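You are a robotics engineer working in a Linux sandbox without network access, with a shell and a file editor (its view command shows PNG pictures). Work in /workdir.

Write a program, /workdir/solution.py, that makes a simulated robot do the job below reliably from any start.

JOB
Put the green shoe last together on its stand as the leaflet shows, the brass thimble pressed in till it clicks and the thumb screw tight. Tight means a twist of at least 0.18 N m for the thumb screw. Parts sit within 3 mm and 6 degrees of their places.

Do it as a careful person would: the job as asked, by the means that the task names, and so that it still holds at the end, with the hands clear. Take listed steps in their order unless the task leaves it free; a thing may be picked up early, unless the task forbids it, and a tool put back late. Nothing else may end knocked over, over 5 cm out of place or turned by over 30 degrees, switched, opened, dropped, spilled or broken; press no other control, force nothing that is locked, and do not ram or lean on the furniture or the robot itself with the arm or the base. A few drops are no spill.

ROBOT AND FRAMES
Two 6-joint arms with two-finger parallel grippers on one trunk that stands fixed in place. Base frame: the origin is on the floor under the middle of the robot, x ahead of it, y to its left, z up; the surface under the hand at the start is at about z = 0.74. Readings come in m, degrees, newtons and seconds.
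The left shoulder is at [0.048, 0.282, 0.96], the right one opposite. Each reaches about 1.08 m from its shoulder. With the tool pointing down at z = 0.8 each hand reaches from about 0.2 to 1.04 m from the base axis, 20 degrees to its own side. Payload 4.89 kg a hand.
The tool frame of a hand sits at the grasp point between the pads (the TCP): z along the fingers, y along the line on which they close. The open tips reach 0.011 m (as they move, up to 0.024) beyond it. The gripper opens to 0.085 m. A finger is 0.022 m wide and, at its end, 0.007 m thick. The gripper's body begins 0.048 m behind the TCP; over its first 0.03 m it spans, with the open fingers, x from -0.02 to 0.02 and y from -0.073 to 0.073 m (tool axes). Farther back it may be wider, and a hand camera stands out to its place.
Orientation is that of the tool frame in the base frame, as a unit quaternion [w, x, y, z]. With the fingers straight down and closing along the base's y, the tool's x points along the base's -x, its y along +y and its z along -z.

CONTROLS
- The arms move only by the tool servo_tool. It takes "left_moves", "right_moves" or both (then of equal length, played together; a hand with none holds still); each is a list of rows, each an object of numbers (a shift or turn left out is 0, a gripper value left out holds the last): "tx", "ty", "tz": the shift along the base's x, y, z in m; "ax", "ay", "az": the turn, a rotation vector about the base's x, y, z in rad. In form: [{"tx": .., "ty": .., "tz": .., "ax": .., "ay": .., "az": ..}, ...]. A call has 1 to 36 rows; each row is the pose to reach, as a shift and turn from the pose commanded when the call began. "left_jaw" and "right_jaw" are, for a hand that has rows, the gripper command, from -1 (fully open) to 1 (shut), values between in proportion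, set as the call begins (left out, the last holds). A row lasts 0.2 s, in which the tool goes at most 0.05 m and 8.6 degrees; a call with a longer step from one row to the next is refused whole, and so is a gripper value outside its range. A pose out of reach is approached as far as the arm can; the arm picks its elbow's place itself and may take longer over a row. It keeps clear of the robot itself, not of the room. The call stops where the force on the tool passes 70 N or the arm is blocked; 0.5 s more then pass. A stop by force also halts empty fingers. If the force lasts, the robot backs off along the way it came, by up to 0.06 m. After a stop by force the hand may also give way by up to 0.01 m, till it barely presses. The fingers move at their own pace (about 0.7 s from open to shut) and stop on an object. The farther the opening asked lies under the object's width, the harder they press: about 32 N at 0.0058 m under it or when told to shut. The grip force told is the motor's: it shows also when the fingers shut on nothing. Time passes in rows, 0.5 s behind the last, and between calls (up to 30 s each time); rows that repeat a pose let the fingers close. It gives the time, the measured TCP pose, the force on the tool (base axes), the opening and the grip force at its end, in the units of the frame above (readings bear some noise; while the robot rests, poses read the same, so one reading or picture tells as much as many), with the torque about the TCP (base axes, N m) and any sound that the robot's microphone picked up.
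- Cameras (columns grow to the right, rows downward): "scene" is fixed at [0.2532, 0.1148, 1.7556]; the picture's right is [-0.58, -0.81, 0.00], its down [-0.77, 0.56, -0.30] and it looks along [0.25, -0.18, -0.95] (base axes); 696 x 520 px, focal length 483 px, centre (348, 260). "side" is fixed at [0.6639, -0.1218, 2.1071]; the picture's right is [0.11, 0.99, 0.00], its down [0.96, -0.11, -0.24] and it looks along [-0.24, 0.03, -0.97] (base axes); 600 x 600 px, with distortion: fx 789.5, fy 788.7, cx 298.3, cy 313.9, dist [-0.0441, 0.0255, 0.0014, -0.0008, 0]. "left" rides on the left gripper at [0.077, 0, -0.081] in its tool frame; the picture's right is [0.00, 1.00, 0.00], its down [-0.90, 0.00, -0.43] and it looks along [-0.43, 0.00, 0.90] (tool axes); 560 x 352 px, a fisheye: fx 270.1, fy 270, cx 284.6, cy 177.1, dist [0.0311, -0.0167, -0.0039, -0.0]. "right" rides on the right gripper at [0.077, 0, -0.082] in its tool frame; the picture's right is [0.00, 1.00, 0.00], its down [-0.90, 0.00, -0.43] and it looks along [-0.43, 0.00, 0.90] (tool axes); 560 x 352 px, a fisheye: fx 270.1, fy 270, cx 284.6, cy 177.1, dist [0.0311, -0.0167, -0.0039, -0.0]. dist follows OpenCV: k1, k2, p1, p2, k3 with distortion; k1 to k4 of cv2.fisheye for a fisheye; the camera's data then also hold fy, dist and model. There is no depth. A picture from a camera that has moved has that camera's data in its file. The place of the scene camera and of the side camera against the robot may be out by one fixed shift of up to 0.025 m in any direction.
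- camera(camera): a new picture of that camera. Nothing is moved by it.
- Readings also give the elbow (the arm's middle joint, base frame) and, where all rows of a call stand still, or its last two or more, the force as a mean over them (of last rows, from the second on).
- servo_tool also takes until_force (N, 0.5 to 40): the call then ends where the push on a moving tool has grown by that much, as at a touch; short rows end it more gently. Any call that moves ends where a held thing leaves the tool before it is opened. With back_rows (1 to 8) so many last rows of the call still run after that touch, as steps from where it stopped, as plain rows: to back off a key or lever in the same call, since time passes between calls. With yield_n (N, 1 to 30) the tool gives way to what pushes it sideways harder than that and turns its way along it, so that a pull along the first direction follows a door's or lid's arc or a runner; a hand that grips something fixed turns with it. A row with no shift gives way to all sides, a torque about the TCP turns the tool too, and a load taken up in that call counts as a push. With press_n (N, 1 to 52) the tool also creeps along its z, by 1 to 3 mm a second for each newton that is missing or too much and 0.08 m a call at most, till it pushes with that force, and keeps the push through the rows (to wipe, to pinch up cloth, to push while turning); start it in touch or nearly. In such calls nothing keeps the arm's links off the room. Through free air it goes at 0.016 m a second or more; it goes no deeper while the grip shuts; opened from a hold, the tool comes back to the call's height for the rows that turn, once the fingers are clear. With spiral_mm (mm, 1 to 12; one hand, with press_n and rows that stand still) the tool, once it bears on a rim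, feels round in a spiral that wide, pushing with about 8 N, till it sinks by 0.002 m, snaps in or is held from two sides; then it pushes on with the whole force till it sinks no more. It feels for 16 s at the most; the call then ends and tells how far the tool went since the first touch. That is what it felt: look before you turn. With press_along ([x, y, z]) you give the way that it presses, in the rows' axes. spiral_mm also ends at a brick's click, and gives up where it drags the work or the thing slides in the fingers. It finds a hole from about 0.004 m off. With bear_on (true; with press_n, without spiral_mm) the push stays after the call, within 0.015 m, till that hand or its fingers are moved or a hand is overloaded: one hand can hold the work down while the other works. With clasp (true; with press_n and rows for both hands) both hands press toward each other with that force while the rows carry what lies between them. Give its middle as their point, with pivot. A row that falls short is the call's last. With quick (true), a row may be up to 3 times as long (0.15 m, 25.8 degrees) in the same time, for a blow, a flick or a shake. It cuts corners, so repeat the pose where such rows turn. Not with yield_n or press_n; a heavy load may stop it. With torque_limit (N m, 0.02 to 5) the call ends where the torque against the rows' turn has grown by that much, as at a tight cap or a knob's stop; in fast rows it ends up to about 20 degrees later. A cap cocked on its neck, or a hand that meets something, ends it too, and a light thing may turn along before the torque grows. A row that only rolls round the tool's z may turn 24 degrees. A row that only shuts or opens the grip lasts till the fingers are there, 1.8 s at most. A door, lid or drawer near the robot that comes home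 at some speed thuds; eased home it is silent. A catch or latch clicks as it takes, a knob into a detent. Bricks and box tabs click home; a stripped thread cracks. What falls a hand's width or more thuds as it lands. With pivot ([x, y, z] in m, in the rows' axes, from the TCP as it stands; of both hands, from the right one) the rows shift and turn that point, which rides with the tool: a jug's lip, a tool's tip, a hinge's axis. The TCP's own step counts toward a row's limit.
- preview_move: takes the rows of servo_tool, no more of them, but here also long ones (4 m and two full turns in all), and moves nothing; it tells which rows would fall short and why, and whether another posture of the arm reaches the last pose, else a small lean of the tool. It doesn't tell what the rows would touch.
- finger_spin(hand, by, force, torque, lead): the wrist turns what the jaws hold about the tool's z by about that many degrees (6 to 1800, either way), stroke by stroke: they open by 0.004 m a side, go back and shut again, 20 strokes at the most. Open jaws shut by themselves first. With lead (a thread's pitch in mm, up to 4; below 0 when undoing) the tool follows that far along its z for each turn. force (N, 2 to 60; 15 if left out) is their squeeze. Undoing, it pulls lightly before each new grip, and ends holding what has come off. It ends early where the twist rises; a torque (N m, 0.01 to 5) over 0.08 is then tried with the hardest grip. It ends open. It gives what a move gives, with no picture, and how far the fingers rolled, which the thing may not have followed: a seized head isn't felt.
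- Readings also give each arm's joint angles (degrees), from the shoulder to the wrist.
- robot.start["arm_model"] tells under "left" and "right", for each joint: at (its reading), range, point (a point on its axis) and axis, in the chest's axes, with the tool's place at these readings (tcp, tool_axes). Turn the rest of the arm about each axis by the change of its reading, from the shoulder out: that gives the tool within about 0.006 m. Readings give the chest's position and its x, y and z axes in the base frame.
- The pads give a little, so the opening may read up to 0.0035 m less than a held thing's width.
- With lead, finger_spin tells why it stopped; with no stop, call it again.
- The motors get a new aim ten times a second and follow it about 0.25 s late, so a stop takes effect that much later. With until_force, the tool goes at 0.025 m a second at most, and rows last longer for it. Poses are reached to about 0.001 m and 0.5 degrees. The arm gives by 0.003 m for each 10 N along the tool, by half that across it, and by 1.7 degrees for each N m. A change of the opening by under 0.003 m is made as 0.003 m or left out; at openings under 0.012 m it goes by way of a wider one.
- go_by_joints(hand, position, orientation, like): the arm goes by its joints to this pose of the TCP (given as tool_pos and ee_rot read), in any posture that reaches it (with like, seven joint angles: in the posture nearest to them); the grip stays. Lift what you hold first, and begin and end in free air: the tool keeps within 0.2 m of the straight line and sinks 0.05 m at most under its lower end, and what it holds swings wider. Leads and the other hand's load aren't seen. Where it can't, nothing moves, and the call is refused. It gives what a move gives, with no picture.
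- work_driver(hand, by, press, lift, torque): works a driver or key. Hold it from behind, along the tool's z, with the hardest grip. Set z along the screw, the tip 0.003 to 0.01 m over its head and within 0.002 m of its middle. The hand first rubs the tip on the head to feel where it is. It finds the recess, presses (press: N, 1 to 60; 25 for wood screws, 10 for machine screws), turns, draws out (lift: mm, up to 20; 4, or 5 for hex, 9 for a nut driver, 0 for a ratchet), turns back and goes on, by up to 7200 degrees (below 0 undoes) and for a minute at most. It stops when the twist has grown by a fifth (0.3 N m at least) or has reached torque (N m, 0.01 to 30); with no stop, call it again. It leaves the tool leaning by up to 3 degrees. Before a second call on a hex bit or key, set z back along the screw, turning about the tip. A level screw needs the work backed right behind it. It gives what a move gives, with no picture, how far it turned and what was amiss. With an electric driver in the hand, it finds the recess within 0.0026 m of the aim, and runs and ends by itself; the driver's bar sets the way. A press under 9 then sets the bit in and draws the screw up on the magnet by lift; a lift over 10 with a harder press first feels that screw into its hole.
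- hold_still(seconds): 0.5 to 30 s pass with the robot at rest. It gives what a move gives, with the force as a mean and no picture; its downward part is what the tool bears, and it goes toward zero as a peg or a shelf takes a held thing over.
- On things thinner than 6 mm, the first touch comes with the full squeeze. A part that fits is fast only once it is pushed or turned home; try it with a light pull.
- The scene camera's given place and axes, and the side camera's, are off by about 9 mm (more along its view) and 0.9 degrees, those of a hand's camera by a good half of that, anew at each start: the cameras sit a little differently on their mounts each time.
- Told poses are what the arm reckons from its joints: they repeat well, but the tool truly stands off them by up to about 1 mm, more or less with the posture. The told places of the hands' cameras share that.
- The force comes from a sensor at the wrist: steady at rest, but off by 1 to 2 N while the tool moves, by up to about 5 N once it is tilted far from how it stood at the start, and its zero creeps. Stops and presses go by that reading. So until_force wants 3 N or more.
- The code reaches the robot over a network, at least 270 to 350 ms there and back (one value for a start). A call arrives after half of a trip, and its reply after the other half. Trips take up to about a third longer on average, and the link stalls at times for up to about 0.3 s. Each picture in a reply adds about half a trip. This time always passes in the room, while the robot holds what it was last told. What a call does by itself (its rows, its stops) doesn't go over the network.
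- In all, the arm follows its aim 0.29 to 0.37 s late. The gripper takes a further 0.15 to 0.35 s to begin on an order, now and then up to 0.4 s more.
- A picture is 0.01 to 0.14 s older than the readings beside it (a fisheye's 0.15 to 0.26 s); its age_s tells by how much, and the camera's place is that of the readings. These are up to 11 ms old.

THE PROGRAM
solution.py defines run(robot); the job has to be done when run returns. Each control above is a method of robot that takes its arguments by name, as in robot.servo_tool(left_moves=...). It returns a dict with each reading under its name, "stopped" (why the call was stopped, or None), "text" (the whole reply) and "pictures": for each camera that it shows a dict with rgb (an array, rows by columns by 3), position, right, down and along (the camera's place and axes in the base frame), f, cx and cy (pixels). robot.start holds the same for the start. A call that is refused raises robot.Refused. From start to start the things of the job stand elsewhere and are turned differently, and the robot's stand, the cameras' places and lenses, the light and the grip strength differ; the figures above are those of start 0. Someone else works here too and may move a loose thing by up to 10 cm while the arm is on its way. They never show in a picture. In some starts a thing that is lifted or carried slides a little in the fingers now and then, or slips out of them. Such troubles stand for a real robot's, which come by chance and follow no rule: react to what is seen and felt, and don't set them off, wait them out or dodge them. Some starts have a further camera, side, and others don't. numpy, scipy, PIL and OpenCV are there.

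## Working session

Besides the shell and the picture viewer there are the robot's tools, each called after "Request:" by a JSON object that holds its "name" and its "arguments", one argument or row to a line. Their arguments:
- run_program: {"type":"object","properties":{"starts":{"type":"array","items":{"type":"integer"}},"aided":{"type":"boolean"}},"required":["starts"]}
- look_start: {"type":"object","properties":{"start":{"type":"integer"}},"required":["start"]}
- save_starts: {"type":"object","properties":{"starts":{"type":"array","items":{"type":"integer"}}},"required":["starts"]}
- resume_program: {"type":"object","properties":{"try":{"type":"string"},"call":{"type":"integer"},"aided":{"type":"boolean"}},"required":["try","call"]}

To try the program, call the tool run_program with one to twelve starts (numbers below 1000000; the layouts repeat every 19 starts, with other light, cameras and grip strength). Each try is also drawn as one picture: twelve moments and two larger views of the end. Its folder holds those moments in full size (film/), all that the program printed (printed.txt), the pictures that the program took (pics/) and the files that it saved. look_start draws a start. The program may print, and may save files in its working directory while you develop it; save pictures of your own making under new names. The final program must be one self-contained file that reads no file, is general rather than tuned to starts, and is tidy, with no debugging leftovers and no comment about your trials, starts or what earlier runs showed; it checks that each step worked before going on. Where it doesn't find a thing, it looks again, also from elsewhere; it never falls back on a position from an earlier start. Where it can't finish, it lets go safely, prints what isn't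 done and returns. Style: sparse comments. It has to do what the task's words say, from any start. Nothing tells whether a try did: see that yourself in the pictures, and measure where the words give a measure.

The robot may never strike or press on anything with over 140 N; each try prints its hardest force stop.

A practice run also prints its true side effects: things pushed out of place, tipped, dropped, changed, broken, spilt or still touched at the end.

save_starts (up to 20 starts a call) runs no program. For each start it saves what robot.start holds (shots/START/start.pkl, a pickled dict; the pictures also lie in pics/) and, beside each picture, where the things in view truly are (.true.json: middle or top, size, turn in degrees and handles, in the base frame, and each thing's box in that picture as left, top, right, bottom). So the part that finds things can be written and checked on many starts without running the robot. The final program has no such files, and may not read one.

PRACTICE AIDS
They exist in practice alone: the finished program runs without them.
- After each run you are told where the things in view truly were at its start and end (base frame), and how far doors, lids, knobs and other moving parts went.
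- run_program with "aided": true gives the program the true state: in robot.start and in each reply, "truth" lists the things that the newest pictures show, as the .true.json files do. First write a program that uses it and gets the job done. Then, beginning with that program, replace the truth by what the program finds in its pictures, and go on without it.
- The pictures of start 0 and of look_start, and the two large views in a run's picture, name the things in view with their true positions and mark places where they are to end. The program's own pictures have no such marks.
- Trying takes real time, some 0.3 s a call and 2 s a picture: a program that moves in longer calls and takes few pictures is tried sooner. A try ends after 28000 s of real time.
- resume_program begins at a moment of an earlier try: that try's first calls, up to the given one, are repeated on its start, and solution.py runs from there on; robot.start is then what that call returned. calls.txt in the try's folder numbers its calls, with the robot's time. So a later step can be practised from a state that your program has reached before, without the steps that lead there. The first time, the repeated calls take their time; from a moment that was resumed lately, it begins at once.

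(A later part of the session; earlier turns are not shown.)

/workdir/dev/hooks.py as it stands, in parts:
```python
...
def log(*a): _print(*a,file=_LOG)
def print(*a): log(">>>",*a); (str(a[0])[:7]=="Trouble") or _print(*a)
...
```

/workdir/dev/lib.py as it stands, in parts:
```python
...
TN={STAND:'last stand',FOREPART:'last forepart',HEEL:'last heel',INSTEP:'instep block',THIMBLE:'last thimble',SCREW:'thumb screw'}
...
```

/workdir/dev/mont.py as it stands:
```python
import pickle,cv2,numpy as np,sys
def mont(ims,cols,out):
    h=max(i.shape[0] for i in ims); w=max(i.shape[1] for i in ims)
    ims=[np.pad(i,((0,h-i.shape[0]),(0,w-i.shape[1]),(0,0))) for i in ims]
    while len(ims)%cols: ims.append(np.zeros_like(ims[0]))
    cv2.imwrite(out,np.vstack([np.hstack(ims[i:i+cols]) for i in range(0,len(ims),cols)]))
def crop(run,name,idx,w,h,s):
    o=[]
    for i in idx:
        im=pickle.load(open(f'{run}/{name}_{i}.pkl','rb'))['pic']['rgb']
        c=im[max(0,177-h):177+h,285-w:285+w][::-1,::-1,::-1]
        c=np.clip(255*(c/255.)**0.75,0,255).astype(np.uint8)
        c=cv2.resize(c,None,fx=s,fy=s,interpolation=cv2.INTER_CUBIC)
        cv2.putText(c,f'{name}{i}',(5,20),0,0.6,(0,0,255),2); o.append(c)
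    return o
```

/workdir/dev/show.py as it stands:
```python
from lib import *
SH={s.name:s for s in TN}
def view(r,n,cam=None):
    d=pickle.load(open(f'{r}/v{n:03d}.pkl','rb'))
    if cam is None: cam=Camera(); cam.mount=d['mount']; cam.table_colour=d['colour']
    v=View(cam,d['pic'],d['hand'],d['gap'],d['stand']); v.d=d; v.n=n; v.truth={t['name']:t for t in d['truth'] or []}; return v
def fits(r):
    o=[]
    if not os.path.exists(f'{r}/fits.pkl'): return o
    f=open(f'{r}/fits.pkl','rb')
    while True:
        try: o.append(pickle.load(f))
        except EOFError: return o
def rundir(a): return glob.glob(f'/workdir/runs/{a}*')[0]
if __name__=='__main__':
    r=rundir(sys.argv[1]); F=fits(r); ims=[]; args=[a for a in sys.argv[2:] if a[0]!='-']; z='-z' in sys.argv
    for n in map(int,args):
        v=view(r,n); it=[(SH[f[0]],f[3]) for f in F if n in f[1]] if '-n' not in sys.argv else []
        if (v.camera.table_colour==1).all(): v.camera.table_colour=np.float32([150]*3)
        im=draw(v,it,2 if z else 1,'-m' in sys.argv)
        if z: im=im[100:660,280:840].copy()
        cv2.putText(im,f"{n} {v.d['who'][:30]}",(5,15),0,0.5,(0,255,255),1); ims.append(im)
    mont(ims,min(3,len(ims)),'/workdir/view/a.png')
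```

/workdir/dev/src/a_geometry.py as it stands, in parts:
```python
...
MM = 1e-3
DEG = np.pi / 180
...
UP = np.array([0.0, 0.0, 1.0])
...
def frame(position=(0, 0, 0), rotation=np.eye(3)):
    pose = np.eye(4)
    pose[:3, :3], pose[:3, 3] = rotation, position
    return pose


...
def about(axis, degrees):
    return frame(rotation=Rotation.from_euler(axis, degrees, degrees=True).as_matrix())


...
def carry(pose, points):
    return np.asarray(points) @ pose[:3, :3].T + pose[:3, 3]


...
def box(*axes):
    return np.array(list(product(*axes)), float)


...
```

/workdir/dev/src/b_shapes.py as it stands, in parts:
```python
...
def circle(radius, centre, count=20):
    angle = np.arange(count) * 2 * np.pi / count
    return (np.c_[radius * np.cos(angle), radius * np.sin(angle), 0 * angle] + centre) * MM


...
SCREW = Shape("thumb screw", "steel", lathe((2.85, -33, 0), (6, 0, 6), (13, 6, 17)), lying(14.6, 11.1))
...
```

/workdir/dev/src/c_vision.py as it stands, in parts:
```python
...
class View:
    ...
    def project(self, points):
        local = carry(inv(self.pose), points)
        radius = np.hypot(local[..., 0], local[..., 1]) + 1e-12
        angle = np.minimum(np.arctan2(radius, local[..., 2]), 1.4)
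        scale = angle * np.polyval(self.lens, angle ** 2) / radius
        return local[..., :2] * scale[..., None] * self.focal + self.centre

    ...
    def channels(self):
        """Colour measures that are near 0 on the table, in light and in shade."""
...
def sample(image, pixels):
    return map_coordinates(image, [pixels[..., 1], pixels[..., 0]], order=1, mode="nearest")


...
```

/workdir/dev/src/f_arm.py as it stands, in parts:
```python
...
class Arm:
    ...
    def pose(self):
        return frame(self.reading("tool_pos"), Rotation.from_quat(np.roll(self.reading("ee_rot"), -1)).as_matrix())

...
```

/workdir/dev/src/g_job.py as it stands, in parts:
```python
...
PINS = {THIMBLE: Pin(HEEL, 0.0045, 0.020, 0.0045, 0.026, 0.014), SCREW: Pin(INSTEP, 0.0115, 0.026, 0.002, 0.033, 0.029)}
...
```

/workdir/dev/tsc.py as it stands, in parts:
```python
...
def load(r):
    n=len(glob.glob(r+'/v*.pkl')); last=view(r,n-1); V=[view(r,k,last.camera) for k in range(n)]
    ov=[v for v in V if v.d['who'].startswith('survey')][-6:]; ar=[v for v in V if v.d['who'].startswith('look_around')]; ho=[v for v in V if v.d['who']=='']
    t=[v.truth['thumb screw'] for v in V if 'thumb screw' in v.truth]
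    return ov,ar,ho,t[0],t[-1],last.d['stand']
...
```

Request:
{"name": "run_program", "arguments": {
  "starts": [130,135,136,139,141],
  "aided": true
}}

```text
start 130: the program ran to its end; ended at 1208 s after 552 calls; force stops 0; side effects: none; picture: runs/050_start130/film.png
truly, at the start (base frame, m): last stand middle [0.45, -0.103, 0.757], turned -176.0 degrees; last forepart middle [0.465, -0.474, 0.762], turned -138.0 degrees; last heel middle [0.306, -0.01, 0.77], turned -62.0 degrees; instep block middle [0.578, 0.009, 0.753], turned 61.0 degrees; last thimble middle [0.412, 0.064, 0.749], turned 117.0 degrees; thumb screw middle [0.557, -0.155, 0.749], turned -168.0 degrees; toe cap middle [0.532, 0.18, 0.757], turned -90.0 degrees; leaflet middle [0.734, -0.19, 0.873], turned -90.0 degrees; side panel middle [0.457, 0.136, 0.757], turned -90.0 degrees; side panel middle [0.457, 0.224, 0.757], turned 90.0 degrees; overlay board middle [0.445, 0.18, 0.748], turned -90.0 degrees; eyestay middle [0.4, 0.18, 0.757], turned 0.0 degrees; leaflet middle [0.734, 0.42, 0.873], turned -90.0 degrees; eyestay middle [0.35, 0.18, 0.757], turned 0.0 degrees; parts block middle [0.33, -0.19, 0.761], turned -90.0 degrees
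truly, at the end (base frame, m): last stand middle [0.45, -0.103, 0.757], turned -176.0 degrees; last forepart middle [0.455, -0.144, 0.78], turned -175.0 degrees; last heel middle [0.443, -0.04, 0.788], turned -175.0 degrees; instep block middle [0.448, -0.103, 0.804], turned -175.0 degrees; last thimble middle [0.443, -0.037, 0.81], turned 66.0 degrees; thumb screw middle [0.457, -0.478, 0.749], turned 164.0 degrees; parts block middle [0.33, -0.19, 0.761], turned -90.0 degrees; side panel middle [0.457, 0.136, 0.757], turned -90.0 degrees; leaflet middle [0.734, -0.19, 0.873], turned -90.0 degrees; mesh vamp middle [0.44, 0.67, 0.759], turned -90.0 degrees; eyestay middle [0.4, 0.18, 0.757], turned 0.0 degrees; overlay board middle [0.445, 0.18, 0.748], turned -90.0 degrees; toe cap middle [0.532, 0.18, 0.757], turned -90.0 degrees; vamp rest middle [0.435, 0.67, 0.748], turned -90.0 degrees; stitching pallet middle [0.44, 0.42, 0.752], turned -90.0 degrees; eyestay middle [0.35, 0.18, 0.757], turned 0.0 degrees

start 135: the program ran to its end; ended at 1187 s after 545 calls; force stops 0; side effects: none; picture: runs/050_start135/film.png
truly, at the start (base frame, m): last stand middle [0.469, -0.046, 0.757], turned -177.0 degrees; last forepart middle [0.403, -0.276, 0.762], turned -101.0 degrees; last heel middle [0.31, 0.095, 0.77], turned -112.0 degrees; instep block middle [0.486, 0.153, 0.753], turned -18.0 degrees; last thimble middle [0.239, -0.019, 0.749], turned 157.0 degrees; thumb screw middle [0.294, -0.182, 0.749], turned -98.0 degrees; side panel middle [0.457, 0.286, 0.757], turned -90.0 degrees; toe cap middle [0.532, 0.33, 0.757], turned -90.0 degrees; overlay board middle [0.445, 0.33, 0.748], turned -90.0 degrees; eyestay middle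 [0.4, 0.33, 0.757], turned 0.0 degrees; side panel middle [0.457, 0.374, 0.757], turned 90.0 degrees; leaflet middle [0.734, -0.04, 0.873], turned -90.0 degrees; eyestay middle [0.35, 0.33, 0.757], turned 0.0 degrees; parts block middle [0.33, -0.04, 0.761], turned -90.0 degrees
truly, at the end (base frame, m): last stand middle [0.469, -0.046, 0.757], turned -177.0 degrees; last forepart middle [0.473, -0.085, 0.78], turned -178.0 degrees; last heel middle [0.468, 0.019, 0.788], turned -178.0 degrees; instep block middle [0.468, -0.043, 0.804], turned -178.0 degrees; last thimble middle [0.468, 0.022, 0.81], turned -154.0 degrees; thumb screw middle [0.385, -0.332, 0.749], turned -139.0 degrees; parts block middle [0.33, -0.04, 0.761], turned -90.0 degrees; leaflet middle [0.734, -0.04, 0.873], turned -90.0 degrees; stitching pallet middle [0.44, 0.57, 0.752], turned -90.0 degrees; clamp button middle [0.28, 0.51, 0.746], turned -90.0 degrees; side panel middle [0.457, 0.374, 0.757], turned 90.0 degrees; side panel middle [0.457, 0.286, 0.757], turned -90.0 degrees; eyestay middle [0.4, 0.33, 0.757], turned 0.0 degrees; eyestay middle [0.35, 0.33, 0.757], turned 0.0 degrees; overlay board middle [0.445, 0.33, 0.748], turned -90.0 degrees; toe cap middle [0.532, 0.33, 0.757], turned -90.0 degrees

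start 136: the program ran to its end; ended at 1289 s after 563 calls; force stops 0; side effects: none; picture: runs/050_start136/film.png
truly, at the start (base frame, m): last stand middle [0.565, -0.12, 0.757], turned -179.0 degrees; last forepart middle [0.633, -0.389, 0.762], turned 65.0 degrees; last heel middle [0.436, -0.007, 0.77], turned -32.0 degrees; instep block middle [0.666, 0.087, 0.753], turned -115.0 degrees; last thimble middle [0.475, -0.084, 0.749], turned -17.0 degrees; thumb screw middle [0.677, 0.006, 0.749], turned -18.0 degrees; side panel middle [0.557, 0.186, 0.757], turned -90.0 degrees; eyestay middle [0.5, 0.23, 0.757], turned 0.0 degrees; overlay board middle [0.545, 0.23, 0.748], turned -90.0 degrees; eyestay middle [0.45, 0.23, 0.757], turned 0.0 degrees; side panel middle [0.557, 0.274, 0.757], turned 90.0 degrees; toe cap middle [0.632, 0.23, 0.757], turned -90.0 degrees; leaflet middle [0.834, -0.14, 0.873], turned -90.0 degrees; clamp button middle [0.38, 0.41, 0.746], turned -90.0 degrees; parts block middle [0.43, -0.14, 0.761], turned -90.0 degrees; stitching pallet middle [0.54, 0.47, 0.752], turned -90.0 degrees
truly, at the end (base frame, m): last stand middle [0.565, -0.12, 0.757], turned -179.0 degrees; last forepart middle [0.567, -0.16, 0.78], turned -179.0 degrees; last heel middle [0.564, -0.055, 0.788], turned -179.0 degrees; instep block middle [0.564, -0.119, 0.804], turned -179.0 degrees; last thimble middle [0.565, -0.051, 0.81], turned 104.0 degrees; thumb screw middle [0.525, -0.408, 0.749], turned -44.0 degrees; parts block middle [0.43, -0.14, 0.761], turned -90.0 degrees; leaflet middle [0.834, -0.14, 0.873], turned -90.0 degrees; clamp button middle [0.38, 0.41, 0.746], turned -90.0 degrees; side panel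 middle [0.557, 0.186, 0.757], turned -90.0 degrees; stitching pallet middle [0.54, 0.47, 0.752], turned -90.0 degrees; mesh vamp middle [0.54, 0.72, 0.759], turned -90.0 degrees; vamp rest middle [0.535, 0.72, 0.748], turned -90.0 degrees; toe cap middle [0.632, 0.23, 0.757], turned -90.0 degrees; eyestay middle [0.5, 0.23, 0.757], turned 0.0 degrees; overlay board middle [0.545, 0.23, 0.748], turned -90.0 degrees

start 139: the program ran to its end; ended at 1136 s after 543 calls; force stops 0; side effects: none; picture: runs/050_start139/film.png
truly, at the start (base frame, m): last stand middle [0.542, -0.031, 0.757], turned 15.0 degrees; last forepart middle [0.42, -0.299, 0.762], turned -89.0 degrees; last heel middle [0.393, 0.17, 0.77], turned -104.0 degrees; instep block middle [0.694, 0.193, 0.753], turned 26.0 degrees; last thimble middle [0.394, -0.165, 0.749], turned 178.0 degrees; thumb screw middle [0.391, -0.198, 0.749], turned 101.0 degrees; leaflet middle [0.784, 0.57, 0.873], turned -90.0 degrees; toe cap middle [0.582, 0.33, 0.757], turned -90.0 degrees; side panel middle [0.507, 0.374, 0.757], turned 90.0 degrees; side panel middle [0.507, 0.286, 0.757], turned -90.0 degrees; leaflet middle [0.76, -0.145, 0.873], turned -94.0 degrees; overlay board middle [0.495, 0.33, 0.748], turned -90.0 degrees; eyestay middle [0.45, 0.33, 0.757], turned 0.0 degrees; stitching pallet middle [0.49, 0.57, 0.752], turned -90.0 degrees; eyestay middle [0.4, 0.33, 0.757], turned 0.0 degrees; parts block middle [0.371, -0.072, 0.761], turned -53.0 degrees
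truly, at the end (base frame, m): last stand middle [0.542, -0.031, 0.757], turned 15.0 degrees; last forepart middle [0.53, 0.008, 0.78], turned 16.0 degrees; last heel middle [0.561, -0.091, 0.788], turned 16.0 degrees; instep block middle [0.544, -0.031, 0.804], turned 16.0 degrees; last thimble middle [0.561, -0.094, 0.81], turned 129.0 degrees; thumb screw middle [0.53, -0.313, 0.749], turned 173.0 degrees; parts block middle [0.371, -0.072, 0.761], turned -53.0 degrees; leaflet middle [0.76, -0.145, 0.873], turned -94.0 degrees; stitching pallet middle [0.49, 0.57, 0.752], turned -90.0 degrees; side panel middle [0.507, 0.286, 0.757], turned -90.0 degrees; side panel middle [0.507, 0.374, 0.757], turned 90.0 degrees; eyestay middle [0.4, 0.33, 0.757], turned 0.0 degrees; eyestay middle [0.45, 0.33, 0.757], turned 0.0 degrees; overlay board middle [0.495, 0.33, 0.748], turned -90.0 degrees; toe cap middle [0.582, 0.33, 0.757], turned -90.0 degrees; mesh vamp middle [0.49, 0.82, 0.759], turned -90.0 degrees

start 141: the program ran to its end; ended at 1248 s after 579 calls; force stops 0; side effects: none; picture: runs/050_start141/film.png
truly, at the start (base frame, m): last stand middle [0.542, -0.053, 0.757], turned 179.0 degrees; last forepart middle [0.457, -0.374, 0.762], turned -93.0 degrees; last heel middle [0.415, 0.102, 0.77], turned 157.0 degrees; instep block middle [0.542, 0.17, 0.753], turned 116.0 degrees; last thimble middle [0.513, -0.243, 0.749], turned -14.0 degrees; thumb screw middle [0.437, -0.021, 0.749], turned -43.0 degrees; side panel middle [0.507, 0.286, 0.757], turned -90.0 degrees; toe cap middle [0.582, 0.33, 0.757], turned -90.0 degrees; leaflet middle [0.753, -0.127, 0.873], turned -94.0 degrees; overlay board middle [0.495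, 0.33, 0.748], turned -90.0 degrees; eyestay middle [0.45, 0.33, 0.757], turned 0.0 degrees; side panel middle [0.507, 0.374, 0.757], turned 90.0 degrees; parts block middle [0.38, -0.04, 0.761], turned -90.0 degrees; eyestay middle [0.4, 0.33, 0.757], turned 0.0 degrees
truly, at the end (base frame, m): last stand middle [0.542, -0.053, 0.757], turned 179.0 degrees; last forepart middle [0.544, -0.093, 0.78], turned 178.0 degrees; last heel middle [0.546, 0.012, 0.788], turned 178.0 degrees; instep block middle [0.542, -0.052, 0.804], turned 178.0 degrees; last thimble middle [0.546, 0.015, 0.81], turned 79.0 degrees; thumb screw middle [0.508, -0.331, 0.749], turned 152.0 degrees; parts block middle [0.38, -0.04, 0.761], turned -90.0 degrees; leaflet middle [0.753, -0.127, 0.873], turned -94.0 degrees; clamp button middle [0.33, 0.51, 0.746], turned -90.0 degrees; stitching pallet middle [0.49, 0.57, 0.752], turned -90.0 degrees; side panel middle [0.507, 0.286, 0.757], turned -90.0 degrees; side panel middle [0.507, 0.374, 0.757], turned 90.0 degrees; eyestay middle [0.4, 0.33, 0.757], turned 0.0 degrees; eyestay middle [0.45, 0.33, 0.757], turned 0.0 degrees; toe cap middle [0.582, 0.33, 0.757], turned -90.0 degrees; overlay board middle [0.495, 0.33, 0.748], turned -90.0 degrees
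```

```bash
cd /workdir/dev; cat lib.py | head -20; cat > pd.py <<'P'
from show import *
def data(pat='050'):
    o=[]
    for r in sorted(glob.glob(f'/workdir/runs/{pat}_*')):
        f=open(r+'/pins.pkl','rb')
        while True:
            try: name,n,dx,grip,true,a,d=pickle.load(f)
            except EOFError: break
            o.append((r,SH[name],n,dx,grip,true,a,d))
    return o
if __name__=='__main__':
    ims=[]
    for r,sh,n,dx,grip,true,a,d in data():
        if dx!=-0.02: continue
        v=view(r,n); t=v.truth.get(TN[sh]); P=v.hand@true
        print(r[-3:],sh.name[:7],n,f'a={a:.1f} d={d*1e3:.1f}','tilt',t and t['tilt'], t and ((np.array(t['centre'])-carry(P,sh.middle))*1e3).round(1))
        if sh is SCREW and len(ims)<24 and n%2==0 or 0:
            im=cv2.resize(v.rgb[125:265,225:345,::-1],None,fx=2.2,fy=2.2,interpolation=cv2.INTER_CUBIC); cv2.putText(im,f'{r[-3:]} {a:.0f}',(3,14),0,0.5,(0,0,255),1); ims.append(im)
    mont(ims,6,'/workdir/view/a.png')
P
python pd.py
```

```text
import glob,pickle,sys,time,os
exec('\n'.join(open(f).read() for f in sorted(glob.glob('/workdir/dev/src/[a-z]_*.py'))))
sys.path.insert(0,'/workdir/dev')
from mont import mont
np.set_printoptions(suppress=True,linewidth=200,precision=4)
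def oldview(cam,f):
    d=pickle.load(open(f,'rb')); l=d['last']; q=l['right_ee_rot']
    v=View(cam,d['pic'],frame(l['right_tool_pos'],Rotation.from_quat(q[1:]+q[:1]).as_matrix()),l['right_finger_gap']); v.truth={t['name']:t for t in d['truth'] or []}; return v
TN={STAND:'last stand',FOREPART:'last forepart',HEEL:'last heel',INSTEP:'instep block',THIMBLE:'last thimble',SCREW:'thumb screw'}
def draw(v,items,scale=1,mask=False):
    im=np.clip(v.rgb/v.camera.table_colour*150,0,255).astype(np.uint8)[...,::-1].copy()
    if mask: im[v.usable<.5,2]=160
    im=cv2.resize(im,None,fx=scale,fy=scale,interpolation=cv2.INTER_CUBIC)
    for sh,p in items:
        for src in (outline,hole_rims):
            for q in v.project(carry(p,src(v,sh,p)[0])): cv2.circle(im,tuple(np.round(((q+.5)*scale-.5)*16).astype(int).tolist()),8 if scale>1 else 1,(0,0,255),-1,shift=4)
    return im
130 thimble 56 a=0.0 d=0.0 tilt 1 [ 0.9  0.4 -1.9]
130 thimble 61 a=11.7 d=-0.5 tilt 13 [ 1.5  0.3 -2.7]
130 thimble 66 a=-4.6 d=-1.9 tilt 3 [ 0.9  0.6 -1.7]
130 thimble 71 a=-14.7 d=-0.6 tilt 13 [ 0.1  0.4 -2.4]
130 thimble 76 a=-3.4 d=-2.3 tilt 1 [ 0.7 -0.  -2.4]
130 thumb s 106 a=0.0 d=0.0 tilt 1 [ 0.9 -0.2 -0.8]
130 thumb s 111 a=-18.4 d=-1.4 tilt 19 [-0.4 -0.1 -1.4]
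130 thumb s 116 a=-17.5 d=-0.9 tilt 18 [ 0.7  0.3 -0.5]
130 thumb s 121 a=-0.3 d=-3.0 tilt 1 [ 0.5 -0.2 -1.4]
130 thumb s 126 a=-14.5 d=-1.4 tilt 14 [ 0.9 -0.1 -0.9]
135 thimble 53 a=0.0 d=0.0 tilt 1 [ 0.3 -0.1 -1.2]
135 thimble 58 a=-21.9 d=-0.2 tilt 21 [ 0.3 -0.2 -1. ]
135 thimble 63 a=5.7 d=-0.3 tilt 8 [ 1.   0.1 -1.3]
135 thumb s 99 a=0.0 d=0.0 tilt 1 [ 1.1 -0.5 -1.1]
135 thumb s 104 a=4.1 d=-1.8 tilt 4 [ 0.9 -0.1 -3.7]
135 thumb s 109 a=-8.6 d=-3.0 tilt 9 [0.9 0.1 0. ]
135 thumb s 114 a=-19.2 d=-1.0 tilt 18 [ 1.  -0.7 -1.8]
135 thumb s 121 a=11.2 d=-2.9 tilt 11 [ 0.2 -0.1 -1. ]
136 thimble 53 a=0.0 d=0.0 tilt 1 [0.1 0.8 0.7]
136 thimble 58 a=2.7 d=-0.3 tilt 3 [ 0.4  0.8 -0.1]
136 thimble 63 a=-10.2 d=-1.4 tilt 10 [-0.1  0.9  0.9]
136 thimble 68 a=-20.6 d=-0.5 tilt 20 [ 0.8  1.  -0.2]
136 thimble 73 a=-7.8 d=-0.3 tilt 7 [0.2 1.1 0.6]
136 thumb s 105 a=0.0 d=0.0 tilt 2 [0.8 0.2 0.4]
136 thumb s 110 a=11.2 d=-2.3 tilt 11 [ 1.1  1.  -0.8]
136 thumb s 117 a=-2.2 d=-2.2 tilt 2 [ 1.1  0.  -1.1]
136 thumb s 122 a=-1.7 d=-1.7 tilt 3 [0.4 1.  0.1]
136 thumb s 127 a=-10.4 d=-2.3 tilt 11 [0.4 1.2 0.3]
139 thimble 54 a=0.0 d=0.0 tilt 1 [-0.5  0.5 -1.2]
139 thimble 59 a=10.8 d=-2.9 tilt 13 [-0.2  0.4 -1.2]
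139 thimble 64 a=-14.3 d=-0.7 tilt 13 [-0.6  0.6 -0.8]
139 thimble 69 a=-20.4 d=-2.2 tilt 20 [-1.2  0.  -1.4]
139 thimble 74 a=-22.0 d=-1.4 tilt 22 [-1.6  0.5 -1.1]
139 thumb s 106 a=0.0 d=0.0 tilt 1 [-0.4  0.4 -1.8]
139 thumb s 111 a=-11.1 d=-1.6 tilt 12 [-1.3  0.9 -1.6]
139 thumb s 116 a=11.1 d=-1.9 tilt 11 [-0.3  0.9 -1.5]
139 thumb s 121 a=8.3 d=-2.6 tilt 8 [-0.4 -0.5 -1.8]
139 thumb s 126 a=-6.1 d=-2.9 tilt 7 [-0.2 -0.5 -1.9]
141 thimble 61 a=0.0 d=0.0 tilt 1 [-0.1  1.  -1. ]
141 thimble 66 a=6.0 d=-1.2 tilt 7 [-0.2  0.1  0.2]
141 thimble 71 a=10.2 d=-1.5 tilt 11 [-0.4  0.2 -0. ]
141 thimble 76 a=5.0 d=-0.2 tilt 5 [-0.5  0.5 -0.9]
141 thimble 81 a=-7.9 d=-2.7 tilt 7 [-0.2  0.3 -0.9]
141 thumb s 112 a=0.0 d=0.0 tilt 1 [ 0.9 -0.4 -0.8]
141 thumb s 117 a=2.9 d=-0.9 tilt 3 [ 0.5  0.3 -1. ]
141 thumb s 122 a=-21.1 d=-1.2 tilt 22 [-0.2  0.2 -1.2]
141 thumb s 127 a=-15.2 d=-1.3 tilt 15 [-0.7 -0.  -1.3]
141 thumb s 132 a=1.9 d=-2.3 tilt 2 [ 0.6  0.3 -1.2]
```

View /workdir/view/a.png

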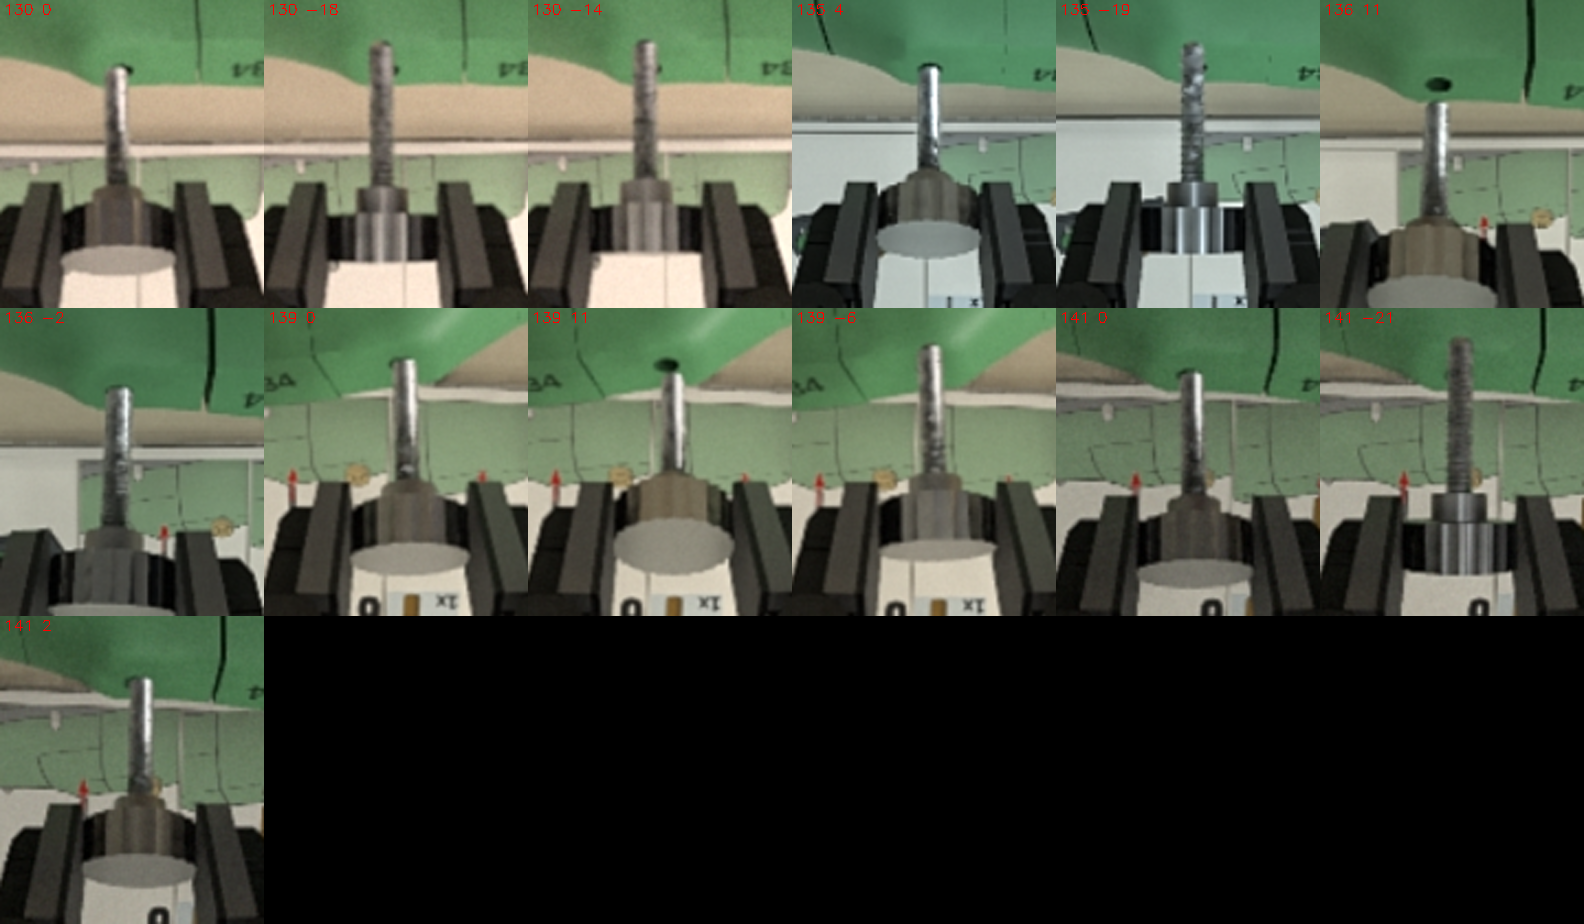

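```bash
cd /workdir/dev; cat > pe.py <<'P'
from pd import *
def swung(shape, view, grip, CAP=0.12, P=(0.002,0.02), SIG=0.8, W=(1,1,1,1), XS=(0,)):
    image = np.log(cv2.GaussianBlur(np.float32(view.rgb), (0, 0), SIG) + 25)
    edges = np.tanh(norm(np.gradient(image, axis=0), axis=2) / CAP)
    head = frame(carry(grip, shape.pieces[-1].mean(0)))
    ways = box(np.arange(-36, 36.1, 1), np.arange(-2, 6.1, 0.25), XS)
    grips = np.array([frame((x*MM, 0, slide * MM)) @ head @ about("y", swing) @ inv(head) @ grip for swing, slide, x in ways])
    across = np.linspace(-0.75, 0.75, 9)
    half = np.c_[np.sqrt(1 - across ** 2), across, 0 * across]
    eye = carry(inv(view.hand @ grip), view.pose[:3, 3])
    rims = []
    for corner, side in ((shape.pieces[0, 0], 1), (shape.pieces[-1, 0], 1), (shape.pieces[-1, 20], 1), (shape.pieces[-1, 20], -1)):
        rims.append(half * corner[0] * (side * np.sign(eye[0]), 1, 0) + corner * UP)
    rims = np.array(rims)
    poses = view.hand @ grips
    pixels = view.project(np.einsum("nij,rpj->nrpi", poses[:, :3, :3], rims) + poses[:, None, None, :3, 3])
    pixels[:, 3, :, 1] = pixels[:, 2:, :, 1].max(1)
    each = sample(edges, pixels).mean(2)
    score = each @ W - np.abs(ways) @ (*P,P[1])
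    k = score.argmax()
    far = np.abs(ways[:,0]-ways[k,0])>6
    return grips[k], ways[k], each[k], score[k]-score[far].max()
def ev(verbose=0,**k):
    R={}
    for r,sh,n,dx,grip,true,a,d,v in D:
        g,w,each,marg=swung(sh,v,grip,**k); tip=np.array([0,0,-PINS[sh].length])
        ang=lambda g: np.arctan2(g[0,2],-g[2,2])/DEG
        axis=true[:3,2]; e=carry(g,tip)-carry(true,tip); lat=np.cross(axis,e)[1]*1e3
        R.setdefault((sh.name,dx),[]).append((ang(g)-ang(true),lat,marg,each.mean()))
        if verbose and (abs(lat)>2 or verbose>1): print(r[-3:],sh.name,n,dx,f'a={a:.1f} d={d*1e3:.1f}',w,each.round(2),f'lat {lat:.1f} marg {marg:.2f}')
    for key,x in sorted(R.items()):
        x=np.array(x); print(key,len(x),'ang',x[:,0].mean().round(1),x[:,0].std().round(1),np.abs(x[:,0]).max().round(1),'lat',x[:,1].mean().round(1),x[:,1].std().round(1),np.abs(x[:,1]).max().round(1),'marg',x[:,2].min().round(2),np.median(x[:,2]).round(2),'q',x[:,3].min().round(2))
D=[(*x,view(x[0],x[2])) for x in data()]
if __name__=='__main__': ev(1)
P
time python pe.py
```

```text
130 thimble 60 0 a=11.7 d=-0.5 [-16.     0.25   0.  ] [0.99 0.69 0.97 0.97] lat 2.1 marg 0.21
130 thimble 75 0 a=-3.4 d=-2.3 [0.   3.25 0.  ] [0.99 0.67 1.   0.97] lat 2.7 marg 0.18
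130 thimble 77 -0.035 a=-3.4 d=-2.3 [1.   3.25 0.  ] [0.96 0.74 1.   0.97] lat 2.2 marg 0.40
130 thumb screw 105 0 a=0.0 d=0.0 [22.    4.75  0.  ] [0.95 0.21 0.95 0.98] lat -14.3 marg 0.01
130 thumb screw 110 0 a=-18.4 d=-1.4 [32.  3.  0.] [0.92 0.66 0.97 0.96] lat -9.3 marg 0.02
130 thumb screw 115 0 a=-17.5 d=-0.9 [31.    2.25  0.  ] [1.   0.68 0.95 0.95] lat -9.3 marg 0.17
130 thumb screw 117 -0.035 a=-17.5 d=-0.9 [18. -2.  0.] [0.34 0.47 0.91 0.94] lat -2.7 marg 0.10
130 thumb screw 120 0 a=-0.3 d=-3.0 [20.  6.  0.] [0.95 0.23 0.98 0.98] lat -14.0 marg 0.18
130 thumb screw 125 0 a=-14.5 d=-1.4 [19.    1.25  0.  ] [0.99 0.68 0.94 0.94] lat -4.0 marg 0.10
130 thumb screw 126 -0.02 a=-14.5 d=-1.4 [16.   -0.25  0.  ] [0.4  0.67 0.93 0.92] lat -2.9 marg 0.43
130 thumb screw 127 -0.035 a=-14.5 d=-1.4 [16.  0.  0.] [0.39 0.76 0.91 0.85] lat -2.7 marg 0.37
135 thimble 62 0 a=5.7 d=-0.3 [-9.    0.75  0.  ] [0.99 0.56 1.   0.99] lat 2.2 marg 0.24
135 thumb screw 98 0 a=0.0 d=0.0 [17.  5.  0.] [0.98 0.6  0.98 0.99] lat -10.4 marg 0.73
135 thumb screw 99 -0.02 a=0.0 d=0.0 [ 3.   -1.75  0.  ] [0.99 0.63 0.87 0.82] lat -3.7 marg 0.79
135 thumb screw 108 0 a=-8.6 d=-3.0 [19.  5.  0.] [0.99 0.44 0.95 0.94] lat -6.5 marg 0.12
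135 thumb screw 109 -0.02 a=-8.6 d=-3.0 [11.    0.25  0.  ] [0.3  0.73 0.69 0.82] lat -3.7 marg 0.26
135 thumb screw 120 0 a=11.2 d=-2.9 [36.    1.25  0.  ] [0.97 0.64 0.9  0.92] lat -33.8 marg 0.28
135 thumb screw 121 -0.02 a=11.2 d=-2.9 [-8.    1.75  0.  ] [0.97 0.6  0.91 0.89] lat -3.5 marg 0.88
136 thimble 67 0 a=-20.6 d=-0.5 [26.  0.  0.] [0.97 0.86 1.   1.  ] lat -3.1 marg 0.04
136 thimble 69 -0.035 a=-20.6 d=-0.5 [25.  0.  0.] [0.91 0.91 0.99 0.99] lat -2.5 marg 0.02
136 thimble 73 -0.02 a=-7.8 d=-0.3 [ 8. -2.  0.] [0.77 0.77 1.   1.  ] lat -2.1 marg 0.04
136 thumb screw 104 0 a=0.0 d=0.0 [11.    2.25  0.  ] [0.92 0.26 0.97 0.96] lat -6.6 marg 0.17
136 thumb screw 116 0 a=-2.2 d=-2.2 [14.  6.  0.] [0.84 0.46 0.89 0.87] lat -6.4 marg 0.20
136 thumb screw 117 -0.02 a=-2.2 d=-2.2 [0.  2.5 0. ] [0.83 0.38 0.89 0.64] lat 2.3 marg 0.46
136 thumb screw 118 -0.035 a=-2.2 d=-2.2 [0.  2.5 0. ] [0.75 0.2  0.89 0.67] lat 2.3 marg 0.35
136 thumb screw 121 0 a=-1.7 d=-1.7 [19.  6.  0.] [0.94 0.23 0.93 0.93] lat -10.6 marg 0.11
136 thumb screw 126 0 a=-10.4 d=-2.3 [19.   3.5  0. ] [0.97 0.55 0.95 0.94] lat -6.4 marg 0.13
139 thimble 58 0 a=10.8 d=-2.9 [-14.     4.25   0.  ] [0.99 0.69 0.98 0.97] lat 2.6 marg 0.52
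139 thimble 60 -0.035 a=10.8 d=-2.9 [-13.     4.25   0.  ] [0.92 0.62 0.98 0.99] lat 2.1 marg 0.45
139 thimble 68 0 a=-20.4 d=-2.2 [13.   0.5  0. ] [0.96 0.95 1.   1.  ] lat 2.3 marg 0.07
139 thimble 70 -0.035 a=-20.4 d=-2.2 [16.  2.  0.] [0.89 0.94 1.   1.  ] lat 2.0 marg 0.08
139 thimble 73 0 a=-22.0 d=-1.4 [17.    1.25  0.  ] [0.95 0.96 1.   1.  ] lat 2.7 marg 0.06
139 thumb screw 105 0 a=0.0 d=0.0 [24.   -0.75  0.  ] [0.97 0.19 0.84 0.86] lat -19.1 marg 0.08
139 thumb screw 110 0 a=-11.1 d=-1.6 [20.    3.25  0.  ] [0.99 0.66 0.87 0.84] lat -5.2 marg 0.24
139 thumb screw 125 0 a=-6.1 d=-2.9 [21.    2.75  0.  ] [0.98 0.31 0.84 0.84] lat -12.5 marg 0.22
141 thumb screw 126 0 a=-15.2 d=-1.3 [30.   5.5  0. ] [0.95 0.73 0.95 0.95] lat -8.3 marg 0.07
('thimble', -0.035) 23 ang 1.7 1.9 4.6 lat 0.7 1.2 2.5 marg 0.02 0.41 q 0.87
('thimble', -0.02) 23 ang 1.3 1.6 4.6 lat 0.4 1.1 2.1 marg 0.01 0.13 q 0.87
('thimble', 0) 23 ang 2.1 2.4 7.4 lat 0.8 1.4 3.1 marg 0.04 0.26 q 0.88
('thumb screw', -0.035) 25 ang 0.9 1.3 3.9 lat 0.0 1.2 2.7 marg 0.04 0.35 q 0.59
('thumb screw', -0.02) 25 ang -0.0 1.8 3.7 lat -0.6 1.6 3.7 marg 0.12 0.54 q 0.62
('thumb screw', 0) 25 ang -10.8 10.5 47.4 lat -7.3 7.6 33.8 marg 0.0 0.17 q 0.69
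real	0m13.451s
user	0m12.736s
sys	0m0.748s
```

```bash
cd /workdir/dev; cat > pe2.py <<'P'
from pd import *
import itertools
ways = box(np.arange(-36, 36.1, 1), np.arange(-2, 6.1, 0.25))
def pix(shape, view, grip, span):
    head = frame(carry(grip, shape.pieces[-1].mean(0)))
    grips = np.array([frame((0, 0, slide * MM)) @ head @ about("y", swing) @ inv(head) @ grip for swing, slide in ways])
    across = np.linspace(-span, span, 9)
    half = np.c_[np.sqrt(1 - across ** 2), across, 0 * across]
    eye = carry(inv(view.hand @ grip), view.pose[:3, 3])
    rims = np.array([half * corner[0] * (side * np.sign(eye[0]), 1, 0) + corner * UP for corner, side in ((shape.pieces[0, 0], 1), (shape.pieces[-1, 0], 1), (shape.pieces[-1, 20], 1), (shape.pieces[-1, 20], -1))])
    poses = view.hand @ grips
    pixels = view.project(np.einsum("nij,rpj->nrpi", poses[:, :3, :3], rims) + poses[:, None, None, :3, 3])
    pixels[:, 3, :, 1] = pixels[:, 2:, :, 1].max(1)
    return grips,pixels
D=[(*x,view(x[0],x[2])) for x in data() if x[3]<0]
PX={(i,s):pix(x[1],x[-1],x[4],s) for i,x in enumerate(D) for s in (0.6,0.8)}
def E(v,cw,sig,mode):
    im=np.dstack([v.channels['light'],cw*v.channels['green'],0.3*cw*v.channels['hue']]); im=cv2.GaussianBlur(im,(0,0),sig)
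    g=norm(np.gradient(im,axis=0),axis=2)
    if mode=='sqrt': return np.sqrt(g/0.1)
    if mode=='log': return np.log(g+0.02)/2
    if mode=='peak':
        return g/(cv2.blur(g,(1,9))+0.02)/2
    return np.tanh(g/mode)
def ev(cw,sig,mode,span,P=(0.002,0.02),verbose=0):
    R={}
    for i,(r,sh,n,dx,grip,true,a,d,v) in enumerate(D):
        grips,px=PX[i,span]; each=sample(E(v,cw,sig,mode),px).mean(2); score=each.sum(1)-np.abs(ways)@P; k=score.argmax(); g=grips[k]
        marg=score[k]-score[np.abs(ways[:,0]-ways[k,0])>8].max()
        tip=np.array([0,0,-PINS[sh].length]); ang=lambda g: np.arctan2(g[0,2],-g[2,2])/DEG
        lat=np.cross(true[:3,2],carry(g,tip)-carry(true,tip))[1]*1e3
        R.setdefault((sh.name,dx),[]).append((ang(g)-ang(true),lat,marg,each[k].mean()))
        if verbose and dx==-0.035: print(r[-3:],sh.name,n,f'a={a:.1f} d={d*1e3:.1f}',ways[k],each[k].round(2),f'lat {lat:.1f} marg {marg:.2f}')
    print(cw,sig,mode,span,' | '.join(f'{np.sqrt((x[:,0]**2).mean()):.1f} {np.sqrt((x[:,1]**2).mean()):.1f} {np.abs(x[:,1]).max():.1f} m{x[:,2].min():.2f}' for x in (np.array(x) for _,x in sorted(R.items()))))
if __name__=='__main__':
    for a in itertools.product((2,4),(0.7,),('sqrt','log','peak',0.3),(0.6,0.8)): ev(*a)
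P
time python pe2.py
```

```text
2 0.7 sqrt 0.6 2.7 1.4 2.4 m0.22 | 5.0 1.9 6.3 m0.03 | 5.7 3.9 12.6 m0.01 | 5.3 3.7 12.5 m0.07
2 0.7 sqrt 0.8 2.6 1.3 2.4 m0.20 | 3.3 1.4 3.2 m0.06 | 4.2 2.9 11.6 m0.01 | 3.9 2.8 11.9 m0.00
2 0.7 log 0.6 2.8 1.4 2.4 m0.14 | 2.8 1.3 2.1 m0.01 | 4.0 2.6 11.8 m0.01 | 3.9 2.6 11.5 m0.02
2 0.7 log 0.8 2.6 1.3 2.2 m0.10 | 2.5 1.2 2.2 m0.06 | 4.3 2.9 11.6 m0.03 | 3.8 2.8 11.9 m0.03
2 0.7 peak 0.6 3.0 1.5 2.5 m0.27 | 8.5 3.3 9.1 m0.02 | 11.1 7.8 34.0 m0.00 | 6.4 4.6 12.5 m0.00
2 0.7 peak 0.8 2.8 1.5 2.7 m0.23 | 3.4 1.4 3.2 m0.04 | 10.4 7.4 34.0 m0.02 | 4.8 3.6 11.8 m0.02
2 0.7 0.3 0.6 2.7 1.4 2.4 m0.12 | 2.6 1.2 2.1 m0.03 | 5.9 3.8 11.2 m0.01 | 4.4 2.9 11.5 m0.00
2 0.7 0.3 0.8 2.4 1.3 2.2 m0.08 | 2.4 1.2 2.2 m0.07 | 5.7 3.8 11.6 m0.00 | 3.9 2.8 11.9 m0.08
4 0.7 sqrt 0.6 2.9 1.5 2.5 m0.25 | 4.4 1.6 2.8 m0.13 | 3.9 2.6 11.8 m0.13 | 2.2 1.4 3.1 m0.11
4 0.7 sqrt 0.8 2.9 1.4 2.4 m0.22 | 3.8 1.4 2.6 m0.01 | 4.2 2.9 11.6 m0.05 | 2.0 1.4 3.5 m0.03
4 0.7 log 0.6 3.1 1.5 2.6 m0.13 | 3.7 1.5 2.8 m0.03 | 4.1 2.8 11.8 m0.08 | 2.1 1.4 3.1 m0.11
4 0.7 log 0.8 2.8 1.4 2.6 m0.09 | 2.7 1.3 2.3 m0.06 | 1.6 1.1 2.3 m0.01 | 1.8 1.4 3.6 m0.18
4 0.7 peak 0.6 3.2 1.6 2.7 m0.21 | 8.7 3.4 9.1 m0.01 | 10.7 7.6 34.0 m0.01 | 6.5 4.6 12.5 m0.00
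4 0.7 peak 0.8 3.0 1.5 2.7 m0.19 | 2.9 1.3 2.5 m0.02 | 9.9 7.1 34.0 m0.00 | 4.7 3.6 11.8 m0.04
4 0.7 0.3 0.6 3.0 1.5 2.6 m0.11 | 3.0 1.4 2.7 m0.02 | 3.8 2.5 11.2 m0.07 | 2.9 2.2 8.1 m0.01
4 0.7 0.3 0.8 2.6 1.3 2.2 m0.06 | 2.4 1.2 2.3 m0.06 | 4.3 2.9 11.6 m0.07 | 2.1 1.4 3.5 m0.01
real	0m31.208s
user	0m27.683s
sys	0m3.682s
```

```bash
cd /workdir/dev; cat > /tmp/v.py <<'P'
from pe2 import *
ims=[]
for i,(r,sh,n,dx,grip,true,a,d,v) in enumerate(D):
    if dx!=-0.035: continue
    grips,px=PX[i,0.8]; each=sample(E(v,4,0.7,'sqrt'),px).mean(2); score=each.sum(1)-np.abs(ways)@(0.002,0.02); k=score.argmax(); g=grips[k]
    tip=np.array([0,0,-PINS[sh].length]); lat=np.cross(true[:3,2],carry(g,tip)-carry(true,tip))[1]*1e3
    if abs(lat)>1.75:
        c=np.round(px[k].mean((0,1))).astype(int)-(45,85)
        im=cv2.resize(v.rgb[c[1]:c[1]+130,c[0]:c[0]+90,::-1],None,fx=3,fy=3,interpolation=cv2.INTER_CUBIC); cv2.putText(im,f'{r[-3:]} {a:.0f} {d*1e3:.1f}> {ways[k]} {lat:.1f}',(3,14),0,0.4,(0,0,255),1)
        for q in px[k].reshape(-1,2): cv2.circle(im,tuple(np.round((q-c+.5)*3-.5).astype(int).tolist()),1,(0,0,255),-1)
        ims.append(im)
mont(ims[:12],6,'/workdir/view/a.png')
P
PYTHONPATH=. python /tmp/v.py
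```

```text
Traceback (most recent call last):
  File "/tmp/v.py", line 1, in <module>
    from pe2 import *
  File "/workdir/dev/pe2.py", line 1, in <module>
    from pd import *
  File "/workdir/dev/pd.py", line 1, in <module>
    from show import *
  File "/workdir/dev/show.py", line 1, in <module>
    from lib import *
  File "/workdir/dev/lib.py", line 2, in <module>
    exec('\n'.join(open(f).read() for f in sorted(glob.glob('/workdir/dev/src/[a-z]_*.py'))))
    ~~~~^^^^^^^^^^^^^^^^^^^^^^^^^^^^^^^^^^^^^^^^^^^^^^^^^^^^^^^^^^^^^^^^^^^^^^^^^^^^^^^^^^^^^
  File "<string>", line 12, in <module>
ModuleNotFoundError: No module named 'cv2'
```

View /workdir/view/a.png

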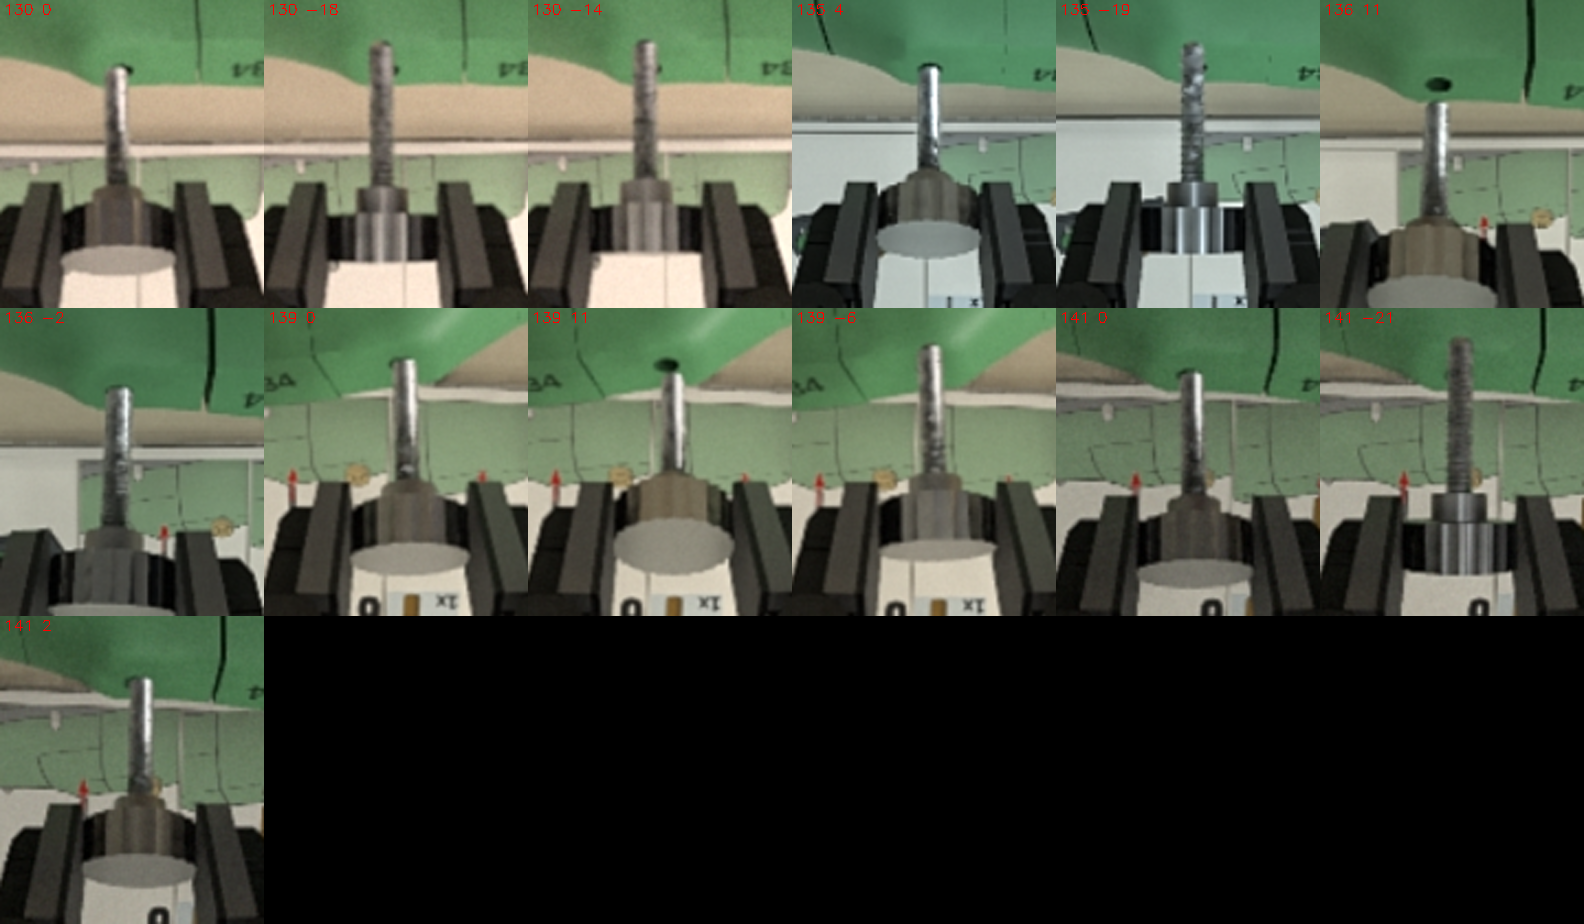

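```bash
cd /workdir/dev; cp /tmp/v.py pv.py; python pv.py
```

```text
(no output)
```

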